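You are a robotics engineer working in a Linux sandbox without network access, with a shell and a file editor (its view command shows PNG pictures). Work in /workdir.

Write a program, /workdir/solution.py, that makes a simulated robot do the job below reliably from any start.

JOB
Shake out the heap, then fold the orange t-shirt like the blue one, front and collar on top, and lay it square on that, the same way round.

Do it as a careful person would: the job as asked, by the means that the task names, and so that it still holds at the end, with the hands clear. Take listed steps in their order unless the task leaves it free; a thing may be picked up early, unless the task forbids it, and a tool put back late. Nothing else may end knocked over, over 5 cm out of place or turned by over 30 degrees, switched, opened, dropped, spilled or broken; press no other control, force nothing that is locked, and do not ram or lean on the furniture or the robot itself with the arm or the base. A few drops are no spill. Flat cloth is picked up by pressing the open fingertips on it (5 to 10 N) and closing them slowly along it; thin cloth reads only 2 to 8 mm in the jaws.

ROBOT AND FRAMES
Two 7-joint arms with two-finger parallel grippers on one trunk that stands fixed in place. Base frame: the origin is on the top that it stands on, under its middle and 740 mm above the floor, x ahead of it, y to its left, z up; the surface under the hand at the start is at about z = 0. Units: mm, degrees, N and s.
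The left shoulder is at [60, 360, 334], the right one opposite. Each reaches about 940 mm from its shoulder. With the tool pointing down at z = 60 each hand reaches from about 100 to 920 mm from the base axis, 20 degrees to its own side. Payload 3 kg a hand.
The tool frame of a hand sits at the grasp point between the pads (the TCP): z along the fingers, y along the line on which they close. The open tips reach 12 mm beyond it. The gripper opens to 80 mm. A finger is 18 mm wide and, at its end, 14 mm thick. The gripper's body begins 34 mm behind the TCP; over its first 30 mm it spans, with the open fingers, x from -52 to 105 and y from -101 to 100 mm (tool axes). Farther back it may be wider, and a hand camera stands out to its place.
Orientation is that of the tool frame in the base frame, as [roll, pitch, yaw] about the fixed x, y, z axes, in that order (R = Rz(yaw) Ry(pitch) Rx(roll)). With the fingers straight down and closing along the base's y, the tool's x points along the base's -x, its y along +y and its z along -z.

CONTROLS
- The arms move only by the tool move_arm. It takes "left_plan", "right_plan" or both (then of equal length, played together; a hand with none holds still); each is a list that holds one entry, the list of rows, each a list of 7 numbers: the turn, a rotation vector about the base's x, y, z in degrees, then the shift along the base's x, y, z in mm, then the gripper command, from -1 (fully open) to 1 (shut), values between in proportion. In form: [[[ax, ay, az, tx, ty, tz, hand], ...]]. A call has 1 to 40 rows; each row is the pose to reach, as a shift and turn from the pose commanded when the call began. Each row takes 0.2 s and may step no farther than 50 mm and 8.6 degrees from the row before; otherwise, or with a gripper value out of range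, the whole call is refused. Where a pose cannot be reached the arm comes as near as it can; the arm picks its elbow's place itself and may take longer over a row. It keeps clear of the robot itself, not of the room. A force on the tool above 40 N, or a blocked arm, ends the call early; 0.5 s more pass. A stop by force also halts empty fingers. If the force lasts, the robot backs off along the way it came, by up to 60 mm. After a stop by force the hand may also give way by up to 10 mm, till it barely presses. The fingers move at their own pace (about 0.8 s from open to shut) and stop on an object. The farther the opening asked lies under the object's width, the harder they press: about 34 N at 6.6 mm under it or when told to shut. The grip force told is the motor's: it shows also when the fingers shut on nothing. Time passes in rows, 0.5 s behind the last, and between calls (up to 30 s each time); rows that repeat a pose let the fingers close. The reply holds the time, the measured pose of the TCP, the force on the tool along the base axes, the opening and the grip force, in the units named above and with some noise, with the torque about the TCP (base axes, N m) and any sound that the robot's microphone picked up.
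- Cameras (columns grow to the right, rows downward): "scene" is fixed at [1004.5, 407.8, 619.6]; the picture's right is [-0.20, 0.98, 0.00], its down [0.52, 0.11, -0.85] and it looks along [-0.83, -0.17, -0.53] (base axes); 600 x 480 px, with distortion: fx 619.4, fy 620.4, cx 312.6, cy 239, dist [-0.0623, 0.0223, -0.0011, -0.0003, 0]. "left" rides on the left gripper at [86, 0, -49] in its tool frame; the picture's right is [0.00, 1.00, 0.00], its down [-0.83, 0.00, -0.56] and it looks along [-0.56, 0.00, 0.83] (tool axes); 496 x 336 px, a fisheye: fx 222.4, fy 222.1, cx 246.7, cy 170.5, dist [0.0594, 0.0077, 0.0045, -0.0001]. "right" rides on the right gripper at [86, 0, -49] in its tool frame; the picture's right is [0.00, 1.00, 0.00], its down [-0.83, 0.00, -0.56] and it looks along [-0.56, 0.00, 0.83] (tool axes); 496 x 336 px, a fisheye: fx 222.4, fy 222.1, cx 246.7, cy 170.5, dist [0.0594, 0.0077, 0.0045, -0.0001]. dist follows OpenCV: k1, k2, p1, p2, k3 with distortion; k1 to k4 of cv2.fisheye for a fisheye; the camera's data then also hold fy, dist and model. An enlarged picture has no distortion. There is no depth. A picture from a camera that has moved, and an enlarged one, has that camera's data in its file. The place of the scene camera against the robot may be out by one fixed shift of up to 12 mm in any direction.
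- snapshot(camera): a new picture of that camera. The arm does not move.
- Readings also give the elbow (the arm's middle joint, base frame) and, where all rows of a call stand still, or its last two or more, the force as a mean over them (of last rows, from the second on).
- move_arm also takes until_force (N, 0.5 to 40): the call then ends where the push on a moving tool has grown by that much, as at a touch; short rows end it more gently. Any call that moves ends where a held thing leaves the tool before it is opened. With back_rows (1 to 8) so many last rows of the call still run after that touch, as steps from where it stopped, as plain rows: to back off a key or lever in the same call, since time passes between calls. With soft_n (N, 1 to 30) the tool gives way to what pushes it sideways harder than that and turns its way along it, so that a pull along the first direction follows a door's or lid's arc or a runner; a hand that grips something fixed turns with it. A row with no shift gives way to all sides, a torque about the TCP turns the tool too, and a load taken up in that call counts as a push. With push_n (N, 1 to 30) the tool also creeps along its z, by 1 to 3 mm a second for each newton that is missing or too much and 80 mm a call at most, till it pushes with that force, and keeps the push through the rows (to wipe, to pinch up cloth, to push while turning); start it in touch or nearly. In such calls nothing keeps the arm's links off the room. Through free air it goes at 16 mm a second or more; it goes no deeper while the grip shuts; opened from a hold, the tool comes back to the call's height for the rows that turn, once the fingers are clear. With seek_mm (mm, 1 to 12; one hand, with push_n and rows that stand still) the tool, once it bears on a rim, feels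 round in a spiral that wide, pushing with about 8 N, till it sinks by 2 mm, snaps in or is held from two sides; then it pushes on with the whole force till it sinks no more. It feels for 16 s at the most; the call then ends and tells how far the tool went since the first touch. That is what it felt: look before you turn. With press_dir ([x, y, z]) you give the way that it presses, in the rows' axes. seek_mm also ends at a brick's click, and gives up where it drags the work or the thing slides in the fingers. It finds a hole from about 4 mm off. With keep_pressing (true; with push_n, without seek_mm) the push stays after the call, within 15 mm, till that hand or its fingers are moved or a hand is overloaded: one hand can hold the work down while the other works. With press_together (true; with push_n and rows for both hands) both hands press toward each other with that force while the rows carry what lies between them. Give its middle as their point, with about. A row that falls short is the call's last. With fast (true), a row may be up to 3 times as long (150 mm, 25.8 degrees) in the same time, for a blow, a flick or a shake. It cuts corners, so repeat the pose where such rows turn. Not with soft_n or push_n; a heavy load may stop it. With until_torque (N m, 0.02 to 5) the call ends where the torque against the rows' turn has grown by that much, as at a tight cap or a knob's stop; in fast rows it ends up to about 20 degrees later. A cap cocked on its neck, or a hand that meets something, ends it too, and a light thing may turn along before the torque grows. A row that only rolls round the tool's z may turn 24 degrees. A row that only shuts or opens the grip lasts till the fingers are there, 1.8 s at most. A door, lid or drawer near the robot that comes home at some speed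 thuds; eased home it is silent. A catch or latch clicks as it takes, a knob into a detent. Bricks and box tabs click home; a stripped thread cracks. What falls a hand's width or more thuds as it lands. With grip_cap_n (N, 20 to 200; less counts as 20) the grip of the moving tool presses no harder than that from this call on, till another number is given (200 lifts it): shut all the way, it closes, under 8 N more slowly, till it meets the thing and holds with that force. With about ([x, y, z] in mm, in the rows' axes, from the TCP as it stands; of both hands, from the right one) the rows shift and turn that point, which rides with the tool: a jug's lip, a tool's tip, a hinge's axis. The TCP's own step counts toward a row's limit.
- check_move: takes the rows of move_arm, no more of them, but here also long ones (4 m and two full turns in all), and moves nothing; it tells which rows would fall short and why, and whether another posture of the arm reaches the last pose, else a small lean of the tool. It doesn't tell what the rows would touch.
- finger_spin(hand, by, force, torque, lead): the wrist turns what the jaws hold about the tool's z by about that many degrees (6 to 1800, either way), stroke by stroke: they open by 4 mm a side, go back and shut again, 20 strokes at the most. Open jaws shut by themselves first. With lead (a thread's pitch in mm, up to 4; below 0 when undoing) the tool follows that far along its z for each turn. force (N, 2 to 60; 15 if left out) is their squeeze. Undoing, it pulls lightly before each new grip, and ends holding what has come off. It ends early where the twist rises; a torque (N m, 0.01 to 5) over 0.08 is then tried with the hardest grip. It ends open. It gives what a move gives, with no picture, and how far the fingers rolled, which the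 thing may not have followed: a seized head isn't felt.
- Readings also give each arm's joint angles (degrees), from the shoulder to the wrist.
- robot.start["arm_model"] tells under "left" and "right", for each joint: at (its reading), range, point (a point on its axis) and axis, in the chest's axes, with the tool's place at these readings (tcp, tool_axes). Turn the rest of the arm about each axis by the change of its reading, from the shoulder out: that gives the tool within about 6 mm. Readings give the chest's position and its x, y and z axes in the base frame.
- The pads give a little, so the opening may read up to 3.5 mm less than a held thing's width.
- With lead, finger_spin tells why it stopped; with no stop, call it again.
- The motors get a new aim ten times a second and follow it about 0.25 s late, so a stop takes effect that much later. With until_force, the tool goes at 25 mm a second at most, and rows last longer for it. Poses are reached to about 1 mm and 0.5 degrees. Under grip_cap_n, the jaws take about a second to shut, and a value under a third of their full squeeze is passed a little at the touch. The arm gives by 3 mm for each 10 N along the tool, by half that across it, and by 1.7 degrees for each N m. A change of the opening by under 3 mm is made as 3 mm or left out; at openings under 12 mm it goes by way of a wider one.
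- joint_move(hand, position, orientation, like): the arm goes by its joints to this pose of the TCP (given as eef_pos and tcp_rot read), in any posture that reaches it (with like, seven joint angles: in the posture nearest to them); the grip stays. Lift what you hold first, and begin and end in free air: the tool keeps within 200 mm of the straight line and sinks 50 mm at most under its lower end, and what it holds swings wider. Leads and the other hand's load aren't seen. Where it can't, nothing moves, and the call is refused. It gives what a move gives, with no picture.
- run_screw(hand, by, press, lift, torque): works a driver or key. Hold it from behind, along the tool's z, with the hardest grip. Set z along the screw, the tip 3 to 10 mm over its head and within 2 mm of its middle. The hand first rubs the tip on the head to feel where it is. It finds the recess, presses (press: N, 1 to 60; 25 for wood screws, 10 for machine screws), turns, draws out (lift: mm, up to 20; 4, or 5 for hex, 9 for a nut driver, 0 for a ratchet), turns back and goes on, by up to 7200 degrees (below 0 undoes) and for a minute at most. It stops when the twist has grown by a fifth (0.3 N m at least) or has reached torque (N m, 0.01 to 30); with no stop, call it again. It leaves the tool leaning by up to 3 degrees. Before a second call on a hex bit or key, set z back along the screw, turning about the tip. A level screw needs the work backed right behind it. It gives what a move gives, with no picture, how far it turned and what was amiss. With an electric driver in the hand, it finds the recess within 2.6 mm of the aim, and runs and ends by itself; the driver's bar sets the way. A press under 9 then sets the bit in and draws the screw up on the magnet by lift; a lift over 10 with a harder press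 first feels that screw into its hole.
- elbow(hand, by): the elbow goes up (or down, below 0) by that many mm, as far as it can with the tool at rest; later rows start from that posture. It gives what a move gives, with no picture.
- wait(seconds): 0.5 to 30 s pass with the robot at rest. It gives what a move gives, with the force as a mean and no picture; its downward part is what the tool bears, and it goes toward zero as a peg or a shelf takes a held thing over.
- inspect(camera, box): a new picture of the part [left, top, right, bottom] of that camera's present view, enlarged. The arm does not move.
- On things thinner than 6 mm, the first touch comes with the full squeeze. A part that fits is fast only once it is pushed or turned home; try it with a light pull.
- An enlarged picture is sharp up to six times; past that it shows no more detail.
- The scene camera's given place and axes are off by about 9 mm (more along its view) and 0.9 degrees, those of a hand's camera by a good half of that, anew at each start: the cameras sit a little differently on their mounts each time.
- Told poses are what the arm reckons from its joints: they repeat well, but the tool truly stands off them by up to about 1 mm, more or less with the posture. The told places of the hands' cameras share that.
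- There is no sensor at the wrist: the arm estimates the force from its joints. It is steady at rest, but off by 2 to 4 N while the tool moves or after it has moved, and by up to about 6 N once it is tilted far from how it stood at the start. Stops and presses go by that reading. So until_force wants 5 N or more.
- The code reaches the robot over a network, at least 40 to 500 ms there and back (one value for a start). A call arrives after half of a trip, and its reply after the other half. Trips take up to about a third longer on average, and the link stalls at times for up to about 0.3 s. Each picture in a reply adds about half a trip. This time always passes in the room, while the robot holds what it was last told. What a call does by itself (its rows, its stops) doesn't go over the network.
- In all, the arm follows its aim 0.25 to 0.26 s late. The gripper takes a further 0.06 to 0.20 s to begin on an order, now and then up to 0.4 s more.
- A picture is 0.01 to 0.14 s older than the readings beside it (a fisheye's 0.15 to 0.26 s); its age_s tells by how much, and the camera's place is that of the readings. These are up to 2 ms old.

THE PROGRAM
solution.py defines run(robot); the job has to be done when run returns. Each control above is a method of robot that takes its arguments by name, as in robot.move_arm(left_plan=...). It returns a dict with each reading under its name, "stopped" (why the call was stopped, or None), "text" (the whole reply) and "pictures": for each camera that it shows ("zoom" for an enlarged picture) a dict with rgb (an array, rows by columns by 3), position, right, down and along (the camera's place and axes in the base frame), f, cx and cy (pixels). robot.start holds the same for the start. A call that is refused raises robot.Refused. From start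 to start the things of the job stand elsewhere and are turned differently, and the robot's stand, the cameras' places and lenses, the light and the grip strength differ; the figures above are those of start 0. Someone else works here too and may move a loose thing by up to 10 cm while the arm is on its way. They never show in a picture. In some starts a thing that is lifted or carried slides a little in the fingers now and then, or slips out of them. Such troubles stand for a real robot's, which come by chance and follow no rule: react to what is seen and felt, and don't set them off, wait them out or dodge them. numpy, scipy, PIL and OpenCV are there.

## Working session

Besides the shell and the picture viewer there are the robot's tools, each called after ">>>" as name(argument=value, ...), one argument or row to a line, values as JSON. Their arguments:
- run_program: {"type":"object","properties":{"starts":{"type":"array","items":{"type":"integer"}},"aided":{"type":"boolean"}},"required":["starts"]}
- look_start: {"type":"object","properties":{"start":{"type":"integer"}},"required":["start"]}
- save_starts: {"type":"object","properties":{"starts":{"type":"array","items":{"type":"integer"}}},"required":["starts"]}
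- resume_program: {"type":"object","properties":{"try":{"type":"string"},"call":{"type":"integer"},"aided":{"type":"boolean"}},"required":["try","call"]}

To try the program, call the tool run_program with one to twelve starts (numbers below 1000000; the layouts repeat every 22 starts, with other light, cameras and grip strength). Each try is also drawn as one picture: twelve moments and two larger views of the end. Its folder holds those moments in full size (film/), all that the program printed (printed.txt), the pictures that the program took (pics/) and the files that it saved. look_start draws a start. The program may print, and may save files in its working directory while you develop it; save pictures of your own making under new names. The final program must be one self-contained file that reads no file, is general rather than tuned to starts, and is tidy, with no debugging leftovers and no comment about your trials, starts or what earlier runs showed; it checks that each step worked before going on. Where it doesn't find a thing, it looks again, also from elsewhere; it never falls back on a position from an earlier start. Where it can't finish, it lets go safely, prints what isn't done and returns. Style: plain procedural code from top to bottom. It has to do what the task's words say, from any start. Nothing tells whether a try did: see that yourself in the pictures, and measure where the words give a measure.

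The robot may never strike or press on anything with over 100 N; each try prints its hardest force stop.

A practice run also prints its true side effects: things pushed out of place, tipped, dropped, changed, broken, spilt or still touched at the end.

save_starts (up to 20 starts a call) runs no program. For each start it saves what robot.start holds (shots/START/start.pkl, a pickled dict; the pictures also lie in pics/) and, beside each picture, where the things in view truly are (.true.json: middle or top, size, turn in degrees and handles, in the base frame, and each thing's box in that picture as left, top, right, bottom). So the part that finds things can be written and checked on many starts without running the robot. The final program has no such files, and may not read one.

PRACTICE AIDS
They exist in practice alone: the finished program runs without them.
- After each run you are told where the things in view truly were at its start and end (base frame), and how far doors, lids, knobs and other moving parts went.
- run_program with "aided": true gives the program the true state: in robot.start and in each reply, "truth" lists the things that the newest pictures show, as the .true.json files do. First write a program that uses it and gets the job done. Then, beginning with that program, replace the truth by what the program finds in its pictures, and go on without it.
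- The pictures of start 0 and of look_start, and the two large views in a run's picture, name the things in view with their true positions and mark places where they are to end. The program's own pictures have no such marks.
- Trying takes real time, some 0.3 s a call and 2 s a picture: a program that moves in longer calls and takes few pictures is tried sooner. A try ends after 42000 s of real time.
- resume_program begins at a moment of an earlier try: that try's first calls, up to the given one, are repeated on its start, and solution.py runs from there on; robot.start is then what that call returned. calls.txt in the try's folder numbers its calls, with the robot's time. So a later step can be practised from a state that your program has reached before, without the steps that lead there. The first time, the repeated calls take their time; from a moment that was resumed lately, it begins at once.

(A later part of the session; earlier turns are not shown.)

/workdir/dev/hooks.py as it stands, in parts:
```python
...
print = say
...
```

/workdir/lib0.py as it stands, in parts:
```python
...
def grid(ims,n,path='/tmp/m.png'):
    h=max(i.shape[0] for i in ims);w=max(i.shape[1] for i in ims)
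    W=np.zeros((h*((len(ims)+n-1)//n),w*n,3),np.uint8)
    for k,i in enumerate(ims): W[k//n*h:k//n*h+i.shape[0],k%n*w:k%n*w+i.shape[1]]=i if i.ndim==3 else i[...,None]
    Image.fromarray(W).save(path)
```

```bash
cd /workdir && python3 - <<'E'
import re,glob,numpy as np
for T in ('034','035'):
    rows=[]
    for f in sorted(glob.glob(f'runs/{T}_*/log.txt')):
        t=open(f).read()
        W=[(m[1],np.array(eval(m[2]))) for m in re.finditer(r'step=(\w+) .*\n(?:   (?:fit|top|pile).*\n)*   widths (\[\[.*?\]\])',t)]
        for a,b in zip(W,W[1:]):
            if a[0]=='hem' and b[0]=='sleeve':
                for k in (0,1): rows.append((a[1][k][1],b[1][k].mean().round(),k,f.split('start')[1][:3]))
    R=np.array([r[:3] for r in rows],float); A=np.c_[np.minimum(R[:,0],200)-200,R[:,2],np.ones(len(R))]
    c=np.linalg.lstsq(A,R[:,1],rcond=None)[0]; print(T,c.round(2),(R[:,1]-A@c).std().round(1)); print([(int(a),int(b),k) for a,b,k,_ in sorted(rows)])
E
python3 - <<'E'
import sys; sys.path.insert(0,'/workdir')
from lib0 import *
import glob
fs=sorted(glob.glob('/workdir/runs/035_start133/z_*.png'))+sorted(glob.glob('/workdir/runs/035_start133/v_*.png'))[-1:]+[f'/workdir/runs/035_start134/v_{k:02d}.png' for k in range(1,12)]
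grid([cv2.resize(np.array(Image.open(f).convert('RGB')),(260,260),interpolation=cv2.INTER_AREA) for f in fs],6)
E
```

```text
034 [ 0.21 -7.71 95.18] 4.7
[(159, 74, 1), (161, 76, 1), (166, 82, 1), (168, 76, 1), (168, 85, 1), (168, 91, 0), (180, 91, 0), (182, 94, 0), (184, 93, 0), (188, 96, 0), (191, 100, 0), (200, 94, 1), (205, 85, 1), (209, 89, 1), (210, 91, 1), (212, 88, 0), (212, 101, 0), (215, 90, 0), (216, 83, 0), (216, 85, 1), (217, 87, 1), (224, 97, 0)]
035 [ 0.18 -2.05 88.02] 7.1
[(148, 100, 0), (157, 67, 0), (166, 75, 1), (169, 74, 1), (172, 88, 0), (173, 78, 1), (174, 77, 0), (174, 82, 1), (174, 83, 0), (180, 78, 1), (181, 88, 0), (182, 87, 1), (186, 78, 0), (197, 90, 0), (199, 94, 1), (206, 86, 0), (215, 83, 1), (215, 86, 0), (218, 90, 1), (218, 91, 1)]
```

View /tmp/m.png

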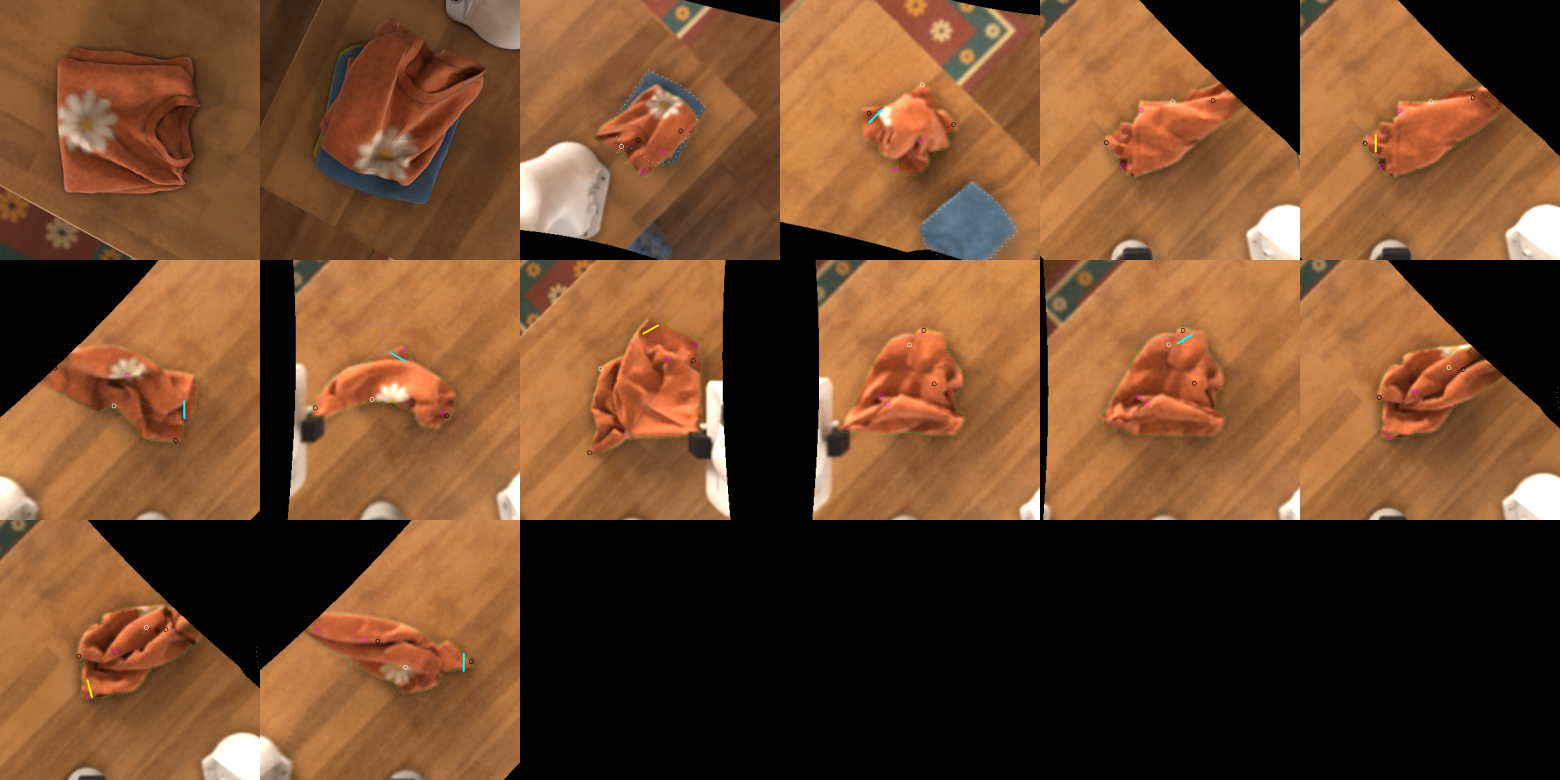

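```bash
cd /workdir && wc -l dev/parts/* && cat build.sh
```

```text
  118 dev/parts/1_head.py
  185 dev/parts/2_arms.py
  357 dev/parts/3_sight.py
  144 dev/parts/4_cloth.py
  187 dev/parts/5_spread.py
  201 dev/parts/6_fold.py
 1192 total
#!/bin/bash
cd /workdir; cat dev/parts/[1-6]_*.py > dev/core.py; cat dev/core.py dev/hooks.py "$@" > solution.py; python3 -m py_compile solution.py && wc -l dev/core.py
```

```bash
cd /workdir && cat dev/parts/1_head.py dev/parts/2_*.py
```

```text
"""Shakes out the orange t-shirt, folds it like the blue one and lays it square on that.

The shirt is passed from tip to tip till it hangs by its sleeves, then laid face down by its hem. Its
sleeves are folded in, it is lifted by the shoulders and laid onto the pile in an S, front and collar
on top. Every step is chosen from a new picture, so a step that failed is simply done again.

Places on the table are complex numbers, x + iy in mm. A frame is a pair (origin, direction).
A pose of a hand is [x, y, z, yaw, lean x, lean y, opening]: at yaw 0 the fingers close along y with
the camera on the robot's side, and the wrist leans by so many degrees toward x and y.
"""
import cv2
import numpy as np
from scipy.optimize import least_squares
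from scipy.spatial import ConvexHull
from scipy.spatial.transform import Rotation

HANDS = ("left", "right")
OTHER = {"left": "right", "right": "left"}
SIDE = {"left": 1, "right": -1}
SHOULDER = {"left": 60 + 360j, "right": 60 - 360j}
SHOULDER_Z, UPPER_ARM, FOREARM = 334, 327, 393
CAMERA = np.array([86.0, 0, -49])
PARK = {h: np.array([380, 640 * SIDE[h], 340, -50 * SIDE[h], 0, 0, 80.0]) for h in HANDS}
# Balls (x, y, z, radius) that enclose a hand, in its tool frame, and the trunk, in the base frame.
HAND_BALLS = np.array([[0, y, -68, 36] for y in (-70, -35, 0, 35, 70)]
                      + [[0, 0, z, r] for z, r in ((-120, 50), (-165, 52), (-207, 58), (-245, 52))]
                      + [[86, 0, -52, 27], [0, 30, -15, 20], [0, -30, -15, 20]], float)
TRUNK_BALLS = np.array([[0, 0, z, 55 if z < 160 else 25] for z in range(30, 800, 55)], float)
# The lowest points of a shut hand, and the way in which they move as it opens.
UNDERSIDE = np.array([[0, -14, 12], [0, 14, 12], [100, 0, -34]] + [[x, y, -36] for x in (-25, 25) for y in (-90, -45, 45, 90)])
JAWS = np.sign(UNDERSIDE) * [0, 1, 0] * (UNDERSIDE[:, 2:] > 0)
# At this height of the tool its fingertips press on thin cloth but just miss the bare table.
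PINCH_Z = 13.4

# Half outlines: the real part runs toward the collar, the imaginary part to the side.
TOP = [-13, -1 + 46j, -27 + 100j, -42 + 140j, -58 + 170j]
SLEEVE = [-100 + 218j, -170 + 185j, -168 + 146j]
HEM = [0, 143j, -70 + 143j]
FOLDED = [87, 94 + 43j, 64 + 84j, -84 + 77j, -95]
COLLAR = np.array([70 - 50j, 55 - 39j, 44 - 25j, 38, 44 + 25j, 55 + 39j, 70 + 50j])
FOLD_LINE = 88
GATHER, TWIST, INSET = 22, 0, 31
# How far the shirt hangs down from one tip, from two tips and from its hem.
TIP_DROP, TIPS_DROP, HEM_DROP = 420, 290, 346
TIPS_SPAN, HEM_SPAN = 368, 256
ROUNDS = 40

CELL = 2.5
GRID = np.arange(-100, 950, CELL)[:, None] + 1j * np.arange(-850, 850, CELL)

now = {}
scene = {}


# ---------------------------------------------------------------- plane geometry

def unit(v):
    return v / (np.abs(v) + 1e-9)


def heading(degrees):
    return np.exp(1j * np.radians(degrees))


def pair_angle(v):
    """Direction of v in degrees, counted so that 90 (from the right hand to the left) is the middle."""
    return (np.angle(v, deg=True) + 90) % 360 - 90


def over(x):
    return np.maximum(x, 0)


def place(frame, local):
    return frame[0] + frame[1] * local


def local(frame, p):
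    return (p - frame[0]) / frame[1]


def in_space(p, z):
    return np.stack(np.broadcast_arrays(np.real(p), np.imag(p), z), -1)


def flat(xy):
    return xy[..., 0] + 1j * xy[..., 1]


def length(v):
    return np.linalg.norm(v, axis=-1, keepdims=True) + 1e-9


def mirrored(half):
    """The whole outline, from the end of one half round to the end of the other."""
    half = np.array(half, complex)
    return np.r_[half[half.imag > 0][::-1].conj(), half]


def convex_sides(corners):
    sides = ConvexHull(np.c_[corners.real, corners.imag]).equations
    return flat(sides), -sides[:, 2]


def outside(sides, p):
    """How far p lies outside a convex shape (below 0: inside)."""
    return ((np.asarray(p)[..., None] * sides[0].conj()).real - sides[1]).max(-1)


def off_pile(p):
    return outside(convex_sides(place(scene["pile"], mirrored(FOLDED))), p)


def height(p, slope=45):
    """Height of what cloth at p lies on; beside the pile it slopes down to the table."""
    return scene["pile_top"] * np.clip(1 - off_pile(p) / slope, 0, 1)


# ---------------------------------------------------------------- the arms

def pose(p, z, yaw, lean=0, opening=0):
    return np.stack(np.broadcast_arrays(np.real(p), np.imag(p), z, yaw, np.real(lean), np.imag(lean), opening), -1) * 1.0


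def lean_of(poses):
    return flat(poses[..., 4:])


def leaning(lean):
    return Rotation.from_rotvec(in_space(1j * lean, 0).reshape(-1, 3), degrees=True)


def tool_axes(poses):
    """The tool's x, y and z as rows."""
    yaw = heading(poses[..., 3])
    upright = np.stack([in_space(-yaw, 0), in_space(1j * yaw, 0), in_space(0 * yaw, -1)], -2)
    return upright @ leaning(lean_of(poses)).inv().as_matrix().reshape(upright.shape)


def turn_of(poses):
    return Rotation.from_matrix(tool_axes(poses).swapaxes(-1, -2))


def across(v, axis):
    v = v - (v * axis).sum(-1, keepdims=True) * axis
    return v / length(v)


def wrist(h, poses):
    """The wrist's middle and the flange, as seen from the shoulder."""
    slant = heading(abs(lean_of(poses)))
    up = in_space(unit(lean_of(poses)) * slant.imag, slant.real)
    flange = poses[..., :3] + 210 * up - in_space(SHOULDER[h], SHOULDER_Z)
    return flange - 88 * across(flange, up), flange


def elbow(middle):
    """Where the elbow stands over an arm whose wrist has this middle."""
    reach = length(middle)
    along = (UPPER_ARM**2 + reach**2 - FOREARM**2) / (2 * reach)
    return middle / reach * along + across(np.eye(3)[2], middle / reach) * np.sqrt(over(UPPER_ARM**2 - along**2))


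def leaned(h, poses):
    """The poses, leaning just enough to keep the wrist in easy reach and the elbow off a wall behind.

    Near the table the jaws stay level.
    """
    tried = np.repeat(poses[..., None, :], 28, -2)
    radial, yaw, free = flat(tried) - SHOULDER[h], heading(tried[..., 3]), 1.5 * over(tried[..., 2] - 20)
    lean = lean_of(tried) + np.arange(0, 56, 2) * np.where(abs(radial) < 450, unit(unit(radial) + 2), -unit(radial))
    lean = np.clip((lean / yaw).real, -12 - free, 24 + free) + 1j * np.clip((lean / yaw).imag, -free, free)
    tried[..., 4], tried[..., 5] = (lean * yaw).real, (lean * yaw).imag
    middle, flange = wrist(h, tried)
    strain = over(228 - length(middle)[..., 0]) + over(length(middle)[..., 0] - 690) + over(265 - abs(flat(flange)))
    strain += over(-(flat(elbow(middle)) / unit(flat(middle))).real - 125)
    return np.take_along_axis(tried, strain.round().argmin(-1)[..., None, None], -2)[..., 0, :]


def arm_balls(h, poses):
    w = wrist(h, poses)[0]
    bend = elbow(w)
    links = [bend + (w - bend) * k for k in np.linspace(0, 1, 6)] + [bend * k for k in (0, 0.35, 0.7)]
    links += [0 * w - [0, 0, down] for down in (90, 180, 270)] + [w + in_space(-60j * SIDE[h] * unit(flat(w)), 0)]
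    centres = np.concatenate([poses[..., None, :3] + HAND_BALLS[:, :3] @ tool_axes(poses),
                              np.stack(links, -2) + in_space(SHOULDER[h], SHOULDER_Z)], -2)
    return centres, np.r_[HAND_BALLS[:, 3], 84, 84, 80, 76, 70, 66, [70] * 3, 80, 80, 90, 78]


def clearance(a, b):
    apart = np.linalg.norm(a[0][..., :, None, :] - b[0][..., None, :, :], axis=-1)
    return (apart - a[1][:, None] - b[1]).min((-1, -2))


def shut_hands():
    return [h for h in HANDS if now[h][6] == 0]


def room(poses, others=None):
    """The least margin, in mm, of these poses to the arms' limits, the trunk, the pile and each other.

    Unless others tells where it is, a hand without poses is taken to hold still if shut, else to park.
    """
    others = others or {**PARK, **{h: now[h] for h in shut_hands()}}
    poses = {h: leaned(h, p) for h, p in poses.items()}
    balls = {h: arm_balls(h, poses.get(h, others[h])) for h in HANDS}
    margins = [clearance(balls["left"], balls["right"])]
    for h, p in poses.items():
        middle, flange = wrist(h, p)
        reach = length(middle)[..., 0]
        twist = SIDE[h] * (np.angle(flat(flange), deg=True) - p[..., 3]) - 45
        margins += [2 * (reach - 214), 2 * (706 - reach), 3 * (155 - abs(twist)),
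                    clearance((balls[h][0], np.minimum(balls[h][1], 62)), (TRUNK_BALLS[:, :3], TRUNK_BALLS[:, 3])) - 8]
        if "pile" in scene:
            low = p[..., None, :3] + (UNDERSIDE + JAWS * p[..., None, 6:] / 2) @ tool_axes(p)
            margins.append(8 * (low[..., 2] - height(flat(low), 18) + 2).min(-1))
    return np.min(np.broadcast_arrays(*margins), 0)


def take_bearings(hands):
    """Takes the measured poses as those from which the next rows are counted."""
    for h in hands:
        side, _, fingers = Rotation.from_euler("xyz", now["reply"][h + "_tcp_rot"], degrees=True).as_matrix().T
        lean = -unit(flat(fingers)) * np.degrees(np.arctan2(abs(flat(fingers)), -fingers[2]))
        middle = -90 * SIDE[h]
        yaw = middle + np.angle(-flat(leaning(-lean).apply(side)[0]) / heading(middle), deg=True)
        opening = min(now["reply"][h + "_opening"], 80)
        now[h] = np.r_[now["reply"][h + "_eef_pos"], yaw, lean.real, lean.imag, opening * (opening > 20)]


def rows_through(ways, speed):
    """Rows from the present poses through the waypoints, in steps of at most speed mm."""
    stops = {h: np.vstack([now[h], leaned(h, np.array(way, ndmin=2))]) for h, way in ways.items()}
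    legs = np.array([np.diff(s, axis=0) for s in stops.values()])
    need = np.maximum(length(legs[..., :3]) / speed, length(legs[..., 3:6]) / (speed / 6))
    counts = np.ceil(need.max(0)[:, 0]).astype(int)
    rows = {}
    for h, s in stops.items():
        rows[h] = np.vstack([np.linspace(a, b, n + 1)[1:] for a, b, n in zip(s, s[1:], counts)])
        rows[h][:, 6] = np.repeat(s[1:, 6], counts)
    return rows


def go(ways, speed=45, may_stop=False, **options):
    """Moves the hands through their waypoints; raises RuntimeError where that does not come off."""
    rows = rows_through(rows_through(ways, speed), speed * 1.08)
    if room(rows, now).min() < min(-8, room({h: now[h] for h in rows}, now) - 2):
        raise RuntimeError("no room for the move")
    for first in range(0, len(next(iter(rows.values()))), 40):
        plans = {}
        for h in rows:
            part = rows[h][first:first + 40]
            turns = (turn_of(part) * turn_of(now[h]).inv()).as_rotvec(degrees=True)
            plans[h + "_plan"] = [np.c_[turns, part[:, :3] - now[h][:3], 1 - part[:, 6] / 40].tolist()]
        now["reply"] = reply = now["robot"].move_arm(**plans, **options, fast=speed > 45)
        now.update({h: rows[h][:first + 40][-1] for h in rows})
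        if reply["stopped"] or any(length(now[h][:3] - reply[h + "_eef_pos"]) > 12 for h in rows):
            take_bearings(rows)
            if not may_stop:
                raise RuntimeError(reply["stopped"] or "a hand fell short")


def arc(h, start, goal):
    """Waypoints that lead round the arm's own shoulder, well above the table."""
    way = np.linspace(start, goal, 4 + int(length((goal - start)[:4])[0] / 60))
    ends = flat(way[[0, -1]]) - SHOULDER[h]
    p = SHOULDER[h] + np.linspace(*abs(ends), len(way)) * np.exp(1j * np.linspace(*np.angle(ends), len(way)))
    return np.vstack([pose(p, np.maximum(way[:, 2], 150), way[:, 3], lean_of(way), goal[6])[1:-1], goal])


def swing(h, goal):
    """Takes an empty hand to this pose by its joints, with the elbow straight above the arm."""
    w, flange = wrist(h, goal)
    reach, bearing = length(w)[0], np.angle(flat(flange), deg=True)
    raised = np.degrees(np.arcsin(w[2] / reach) + np.arccos((UPPER_ARM**2 + reach**2 - FOREARM**2) / (2 * UPPER_ARM * reach)))
    bend = 206.7 - np.degrees(np.arccos((UPPER_ARM**2 + FOREARM**2 - reach**2) / (2 * UPPER_ARM * FOREARM)))
    joints = np.array([-SIDE[h] * bearing, 75.4 - raised, 0, bend, 0, 104.6 + raised - bend, SIDE[h] * (goal[3] - bearing)])
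    try:
        now["reply"] = now["robot"].joint_move(hand=h, position=goal[:3].tolist(), like=joints.tolist(),
                                               orientation=turn_of(goal).as_euler("xyz", degrees=True).tolist())
    except now["robot"].Refused:
        return go({h: arc(h, now[h], goal)}, 100)
    take_bearings([h])
    if length(now[h][:3] - goal[:3]) > 12:
        raise RuntimeError(now["reply"]["stopped"] or "a hand fell short")


def travel(goals):
    """Takes the empty hands to these poses, in an order that keeps them apart. An empty hand with none parks."""
    def merit(order):
        places, least = dict(now), 25
        for h, goal in order:
            least = min(least, room({h: arc(h, places[h], goal)}, places).min())
            places[h] = goal
        return least - 3 * len(order)

    moves = [(h, leaned(h, goals.get(h, PARK[h]))) for h in HANDS if h not in shut_hands()]
    moves = [(h, goal) for h, goal in moves if length((goal - now[h])[:6]) > 8]
    orders = [moves, moves[::-1]]
    orders += [[(h, PARK[h]) for h, _ in order[-count:]] + order for order in orders for count in (1, 2)]
    for h, goal in max(orders, key=merit):
        swing(h, goal)
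```

```bash
cd /workdir && cat dev/parts/3_*.py
```

```text
# ---------------------------------------------------------------- seeing

def camera_axes(picture):
    return np.array([picture["right"], picture["down"], picture["along"]], float).T


def corrected(picture):
    """The picture with its camera's place and axes put right."""
    error, axes = scene["camera_error"][HANDS.index(picture["hand"])], camera_axes(picture)
    right, down, along = (axes @ Rotation.from_rotvec(error[3:], degrees=True).as_matrix()).T
    return {**picture, "position": picture["position"] + axes @ error[:3], "right": right, "down": down, "along": along}


def from_above(picture, z, grid=GRID):
    """The logarithm of a hand camera's colours at the grid's places; nan where it does not see them."""
    x, y, depth = np.moveaxis((in_space(grid, z) - picture["position"]) @ camera_axes(picture), -1, 0)
    angle = np.arctan2(np.hypot(x, y), depth)
    spread = angle * np.polyval([*picture["dist"][3::-1], 1], angle**2) / (np.hypot(x, y) + 1e-9)
    u, v = picture["cx"] + picture["f"] * x * spread, picture["cy"] + picture["fy"] * y * spread
    rgb = cv2.GaussianBlur(picture["rgb"].astype("f4"), (0, 0), 0.6)
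    colours = np.log(cv2.remap(rgb, u.astype("f4"), v.astype("f4"), cv2.INTER_LINEAR) + 4)
    above_fingers = v < picture["cy"] + 60
    colours[~(above_fingers & (v > 1) & (u > 1) & (u < rgb.shape[1] - 2) & (angle < 1.02))] = np.nan
    return colours


def warmth(colours):
    return colours[..., 0] - colours[..., 2]


def redness(colours):
    return colours[..., 0] - 1.5 * colours[..., 1] + 0.5 * colours[..., 2]


def disc(mm):
    return cv2.getStructuringElement(cv2.MORPH_ELLIPSE, (2 * round(mm / CELL) + 1,) * 2)


def grown(mask, mm):
    return cv2.dilate(mask.astype("u1"), disc(mm)) > 0


def cleaned(mask, mm):
    return cv2.morphologyEx(mask.astype("u1"), cv2.MORPH_OPEN, disc(mm)) > 0


def value_at(image, p):
    cell = (np.asarray(p) - GRID[0, 0]) / CELL
    return image[np.clip(np.rint(cell.real).astype(int), 0, GRID.shape[0] - 1),
                 np.clip(np.rint(cell.imag).astype(int), 0, GRID.shape[1] - 1)]


def area(mask):
    return mask.sum() * CELL**2


def blobs(mask):
    """The mask's separate parts with their holes filled, the largest first."""
    contours = cv2.findContours(mask.astype("u1"), cv2.RETR_EXTERNAL, cv2.CHAIN_APPROX_NONE)[0]
    return [cv2.drawContours(np.zeros(mask.shape, "u1"), [c], 0, 1, -1) > 0
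            for c in sorted(contours, key=cv2.contourArea, reverse=True)[:4]]


def even_outline(corners, smooth=1):
    """Points about 6 mm apart along a closed polygon, with their outward normals."""
    corners = np.r_[corners, corners[0]]
    way = np.r_[0, np.cumsum(abs(np.diff(corners)))]
    points = np.interp(np.linspace(0, way[-1], max(int(way[-1] / 6), 8), endpoint=False), way, corners)
    normals = unit(np.roll(points, -smooth) - np.roll(points, smooth)) / 1j
    return points, normals * np.sign((points.conj() * normals).real.sum())


def outline(mask):
    contour = max(cv2.findContours(mask.astype("u1"), cv2.RETR_EXTERNAL, cv2.CHAIN_APPROX_NONE)[0], key=len)
    points, normals = even_outline(GRID[contour[:, 0, 1], contour[:, 0, 0]], 2)
    return points + normals * CELL / 2, normals


def pattern(half):
    """The points and normals of a symmetric piece of outline that is open at its near end."""
    corners = mirrored(half)
    points, normals = even_outline(corners)
    return part_of((points, normals), (abs(points.real - corners[-1].real) > 1) | (abs(points.imag) > corners[-1].imag))


def part_of(edge, chosen):
    return edge[0][chosen], edge[1][chosen]


def misfit(edge, model, frame):
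    """Distances between seen points (rows) and model points (columns); large where they face apart."""
    facing = (edge[1][:, None] / (model[1] * frame[1])).real
    return abs(edge[0][:, None] - place(frame, model[0])) + 100 * over(0.85 - facing)


def refine(edge, model, frame):
    """Slides and turns the frame till the model lies on the nearest parts of the seen edge."""
    origin, direction = frame
    for reach in (16, 12, 9, 7, 5, 5):
        distances = misfit(edge, model, (origin, direction))
        nearest, weight = distances.argmin(1), np.exp(-(distances.min(1) / reach) ** 2 / 4)
        points, normals = place((origin, direction), model[0][nearest]), model[1][nearest] * direction
        pivot = np.average(points, weights=weight + 1e-9)
        slopes = np.c_[normals.real, normals.imag, (1j * (points - pivot) / normals).real / 100] * weight[:, None]
        gaps = ((edge[0] - points) / normals).real * weight
        x, y, turn = np.linalg.solve(slopes.T @ slopes + 0.3 * np.eye(3), slopes.T @ gaps)
        origin = pivot + x + 1j * y + (origin - pivot) * np.exp(1j * turn / 100)
        direction = direction * np.exp(1j * turn / 100)
    return origin, direction


def fits(edge, model, directions, count):
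    """Frames in which the model lies on much of the seen edge, found by voting."""
    found, middle = [], edge[0].mean()
    for direction in directions:
        i, j = np.nonzero((edge[1][:, None] / (model[1] * direction)).real > 0.96)
        cells = (edge[0][i] - model[0][j] * direction - middle) / 6 + 100 + 100j
        votes = np.histogram2d(cells.real, cells.imag, 200, [[0, 200]] * 2)[0]
        votes = cv2.GaussianBlur(votes, (0, 0), 1)
        x, y = np.unravel_index(votes.argmax(), votes.shape)
        found.append((votes.max(), middle + 6 * (x - 99.5 + 1j * (y - 99.5)), direction))
    peaks = []
    for _, origin, direction in sorted(found, key=lambda f: -f[0]):
        if all(abs(origin - o) + 200 * abs(direction - d) > 60 for o, d in peaks):
            peaks.append((origin, direction))
    return [refine(edge, model, frame) for frame in peaks[:count]]


def matched(edge, model, frame, tolerance=8):
    """For each model point, how well (0 to 1) the seen edge runs through it."""
    return np.exp(-(over(misfit(edge, model, frame).min(0) - 3) / tolerance) ** 2)


def grain_matches(pictures):
    """Pairs of rays (two picture numbers, two directions in their cameras) that meet the same wood grain."""
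    grains = []
    for picture in pictures:
        colours = from_above(picture, 0)
        wood = (warmth(colours) > 0.35) & (redness(colours) < 0.27)
        grey = np.nan_to_num(colours.mean(-1), nan=4)
        grain = cv2.GaussianBlur(grey, (0, 0), 0.5) - cv2.GaussianBlur(grey, (0, 0), 4)
        grain /= np.sqrt(cv2.GaussianBlur(grain**2, (0, 0), 8) + 1e-4)
        wood &= (abs(GRID.real - 380) < 430) & (abs(GRID.imag) < 680)
        grains.append((np.clip(128 + 45 * grain, 0, 255).astype("u1"), ~grown(~wood, 28)))
    pairs = []
    for i, j in zip(*np.triu_indices(len(pictures), 1)):
        both = (grains[i][1] & grains[j][1]).astype("u1")
        spots = cv2.goodFeaturesToTrack(grains[i][0], 150, 0.01, 12, mask=both, blockSize=15)
        for u, v in [] if spots is None else spots[:, 0].astype(int):
            window, patch = grains[j][0][v - 21:v + 22, u - 21:u + 22], grains[i][0][v - 13:v + 14, u - 13:u + 14]
            score = cv2.matchTemplate(window, patch, cv2.TM_CCOEFF_NORMED)
            a, b = np.unravel_index(score.argmax(), score.shape)
            if score[a, b] < 0.55 or min(a, b) < 1 or max(a, b) > 15:
                continue
            peak = score[a - 1:a + 2, b - 1:b + 2]
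            da, db = np.gradient(peak)
            mixed = (da[1, 2] - da[1, 0]) / 2
            bend = [[np.diff(peak[:, 1], 2)[0], mixed], [mixed, np.diff(peak[1], 2)[0]]]
            if np.linalg.eigvalsh(bend).max() < -0.015:
                shift = CELL * flat([a - 8, b - 8] - np.linalg.solve(bend, [da[1, 1], db[1, 1]]))
                rays = [(in_space(p, 0) - pictures[k]["position"]) @ camera_axes(pictures[k])
                        for k, p in ((i, GRID[v, u]), (j, GRID[v, u] + shift))]
                pairs.append([i, j, *rays[0], *rays[1]])
    return np.array(pairs).reshape(-1, 8)


def calibrate(pictures):
    """Finds how the hand cameras sit on their mounts, so that all pictures agree on the table's grain."""
    def disagreement(error, pairs, scale):
        scene["camera_error"] = error.reshape(2, 6)
        views = [corrected(p) for p in pictures]
        places, axes = np.array([v["position"] for v in views]), np.array([camera_axes(v) for v in views])
        hits = []
        for k, ray in ((pairs[:, 0].astype(int), pairs[:, 2:5]), (pairs[:, 1].astype(int), pairs[:, 5:])):
            ray = np.einsum("nij,nj->ni", axes[k], ray)
            hits.append(places[k, :2] - ray[:, :2] * places[k, 2:] / ray[:, 2:])
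        return np.r_[(hits[0] - hits[1]).ravel() / scale, error / np.tile([4, 4, 6, 0.5, 0.5, 0.5], 2)]

    scene["camera_error"] = np.zeros((2, 6))
    for scale in (3, 1):
        pairs = grain_matches([corrected(p) for p in pictures])
        best = least_squares(disagreement, scene["camera_error"].ravel(), loss="cauchy", args=(pairs, scale))
        scene["camera_error"] = best.x.reshape(2, 6)


def median_seen(views):
    """The median over the views that see a place; 0 where none does."""
    views = np.sort(views, 0)
    count = np.isfinite(views).sum(0, keepdims=True)
    middle = [np.take_along_axis(views, k, 0)[0] for k in (over(count - 1) // 2, count // 2)]
    return np.nan_to_num(np.mean(middle, 0))


def find_pile(pictures):
    """Finds the blue shirt, its height from the pictures' parallax and its collar from outline and seam."""
    model, guess = even_outline(mirrored(FOLDED)), 30
    views = [from_above(p, guess) for p in pictures]
    best = (0.6, None)
    for blob in blobs(cleaned(median_seen([warmth(v) for v in views]) < -0.1, 10)):
        edge = outline(blob)
        for frame in fits(edge, model, heading(np.arange(0, 360, 5)), 1):
            best = max(best, (matched(edge, model, frame).mean(), blob), key=lambda b: b[0])
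    if best[1] is None:
        return False
    near = grown(best[1], 25)
    whole = [k for k, v in enumerate(views) if np.isfinite(v[near]).all()
             and 0.85 < area(near & (warmth(v) < -0.1)) / area(best[1]) < 1.2]
    if not whole:
        return False
    slopes, places = [[0, 0, 0.05]], [0.05 * guess]
    for k in whole:
        middle, eye = GRID[near & (warmth(views[k]) < -0.1)].mean(), np.array(pictures[k]["position"])
        lean = (flat(eye) - middle) / (eye[2] - guess)
        slopes += [[1, 0, -lean.real], [0, 1, -lean.imag]]
        places += [(middle - lean * guess).real, (middle - lean * guess).imag]
    x, y, z = np.linalg.lstsq(slopes, places, rcond=None)[0]
    scene["pile_top"] = z + 13
    colours = median_seen([from_above(pictures[k], z + 8) for k in whole])
    edge = outline(blobs(cleaned(near & (warmth(colours) < -0.1), 10))[0])
    grey = cv2.GaussianBlur(colours.mean(-1), (0, 0), 1)

    def likeness(frame):
        seam = value_at(grey, place(frame, COLLAR - 14)) - value_at(grey, place(frame, COLLAR))
        return matched(edge, model, frame, 4).mean() + 3 * np.median(seam)

    first = fits(edge, model, heading(np.arange(0, 360, 5)), 1)[0]
    scene["pile"] = max((refine(edge, model, (x + 1j * y, first[1] * 1j**k)) for k in range(4)), key=likeness)
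    return True


def find_table(pictures):
    """Finds the table's four edges. One that does not show clearly is put just beyond what stands on it."""
    slopes = []
    for colours in (from_above(p, 0) for p in pictures):
        tints = cv2.GaussianBlur(np.dstack([warmth(colours), 2 * redness(colours), colours.mean(-1) / 2]), (0, 0), 1.3)
        slopes.append(np.gradient(tints, CELL, axis=(0, 1)))
    slope = flat(np.moveaxis(median_seen(slopes), 0, -1))
    strength = length(abs(slope))[..., 0]
    steep = strength > 0.002
    weight = np.minimum(strength[steep] / 0.006, 1) * CELL**2 / 12
    slope, points = slope[steep] / strength[steep][:, None], GRID[steep]
    standing = np.r_[list(SHOULDER.values()), place(scene["pile"], mirrored(FOLDED))]

    def edge_toward(normal):
        nearest = (standing / normal).real.max()
        beyond = (points / normal).real - nearest
        square_on = ((slope / normal).real ** 2).sum(1) ** 2
        lengths = np.bincount((beyond[beyond > 0] / 4).astype(int), (weight * square_on)[beyond > 0], 400)
        lengths = np.convolve(lengths, np.ones(3), "same") - np.convolve(lengths, np.ones(21) / 7, "same")
        return lengths.max(), nearest + (4 * lengths.argmax() + 2 if lengths.max() > 280 else 45)

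    def sides(angle):
        return np.array([edge_toward(heading(angle) * 1j**k) for k in range(4)])

    angle = max(np.arange(0, 90, 1.5), key=lambda a: sides(a)[:, 0].sum())
    angle = max(angle + np.arange(-1, 1.1, 0.5), key=lambda a: sides(a)[:, 0].sum())
    scene["table"] = heading(angle) * 1j ** np.arange(4), sides(angle)[:, 1]


def follow_pile(pictures):
    """Keeps the pile's place up to date from as much of its edge as shows."""
    points, normals = [], []
    for picture in pictures:
        colours = from_above(picture, scene["pile_top"] - 5)
        blue = cleaned((warmth(colours) < -0.1) & (abs(GRID - scene["pile"][0]) < 260), 5)
        blue &= outside(scene["table"], GRID) < 20
        for blob in blobs(blue):
            p, n = outline(blob)
            beside = value_at(colours, p + 9 * n)
            free = (redness(beside) < scene["wood"] + 0.1) & (warmth(beside) > 0.5) & (area(blob) > 1500)
            points, normals = np.r_[points, p[free]], np.r_[normals, n[free]]
    if len(points) > 40:
        edge, model = (points, normals), even_outline(mirrored(FOLDED))
        frames = fits(edge, model, scene["pile"][1] * heading(np.arange(-40, 41, 5)), 1)
        frames.append(refine(edge, model, scene["pile"]))
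        shares = [matched(edge, model, frame, 4).mean() for frame in frames]
        if max(shares) > 0.45:
            scene["pile"] = frames[int(shares[1] > shares[0] - 0.1)]


def find_shirt(colours):
    """What a view from above shows of the orange shirt, or None."""
    on_table = (outside(scene["table"], GRID) < -3) & (abs(GRID) > 70)
    for h in HANDS:
        on_table &= abs(GRID - SHOULDER[h]) > 105
    red, warm = (cv2.GaussianBlur(tint(colours), (0, 0), 0.7) for tint in (redness, warmth))
    wood = on_table & (warm > 0.5) & (red < 0.27)
    if area(wood) < 5000:
        return None
    scene["wood"] = np.median(red[wood])
    orange = cleaned(on_table & (red > scene["wood"] + 0.125) & (warm > red + 0.33), 2.5)
    parts = blobs(orange)
    if not parts or area(parts[0]) < 4000:
        return None
    pale = cleaned((warm < 0.55) & (warm > -0.05) & ~grown(warm < -0.2, 8), 4)
    near = grown(parts[0], 40)
    pale &= near & (outside(convex_sides(GRID[orange & near]), GRID) < 0)
    mask = blobs(orange | grown(pale, 4))[0]
    return {"mask": mask, "edge": outline(mask), "print": GRID[pale & mask], "middle": GRID[mask].mean(),
            "whole": np.isfinite(red[grown(mask, 10)]).all()}


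def eye(p, z, yaw, tilt=22):
    """The pose that puts a hand's camera at this place, looking nearly straight down."""
    poses = pose(p, z, yaw, tilt * heading(yaw), 80)
    poses[..., :3] -= CAMERA @ tool_axes(poses)
    return poses


def snap(hands):
    now["robot"].wait(seconds=0.5)
    return [{**now["robot"].snapshot(camera=h)["pictures"][h], "hand": h} for h in hands]


def survey(turn=0):
    """Looks over the whole table from six places; gives the middle of the orange shirt, or None."""
    pictures = []
    for p, z, yaw, tilt in ((400 + 200j, 620, 0, 22), (430 + 400j, 500, -80, 22), (520 + 230j, 520, -165, 30)):
        travel({h: eye(p.real + 1j * SIDE[h] * (p.imag + 2 * turn), z, SIDE[h] * (yaw + turn), tilt) for h in HANDS})
        pictures += snap(HANDS)
    calibrate(pictures)
    pictures = [corrected(p) for p in pictures]
    if not find_pile(pictures):
        return None
    find_table(pictures)
    shirt = find_shirt(median_seen([from_above(p, 4) for p in pictures]))
    return shirt and shirt["middle"]


def glance(p, z=520):
    """Looks down on p with an empty hand; gives what shows of the shirt, or None."""
    choices = []
    for h in HANDS:
        if h not in shut_hands():
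            poses = eye(p, z, -90 * SIDE[h] + np.arange(-120, 121, 15))
            effort = abs(poses[:, 3] - now[h][3]) + abs(p - SHOULDER[h]) - 30 * np.minimum(room({h: poses}), 25)
            effort += 40 * abs(lean_of(leaned(h, poses)) - lean_of(poses))
            choices.append((effort.min(), h, poses[effort.argmin()]))
    _, h, goal = min(choices, key=lambda c: c[0])
    travel({h: goal})
    picture = corrected(snap([h])[0])
    follow_pile([picture])
    shirt = find_shirt(from_above(picture, height(GRID) + 4))
    if shirt:
        scene["shirt"] = shirt["middle"]
    return shirt


def look():
    """Looks at the shirt where it is thought to lie, and again till all of it is in view."""
    for z in (540, 580, 620):
        shirt = glance(scene["shirt"], z)
        if shirt and shirt["whole"]:
            break
    return shirt
```

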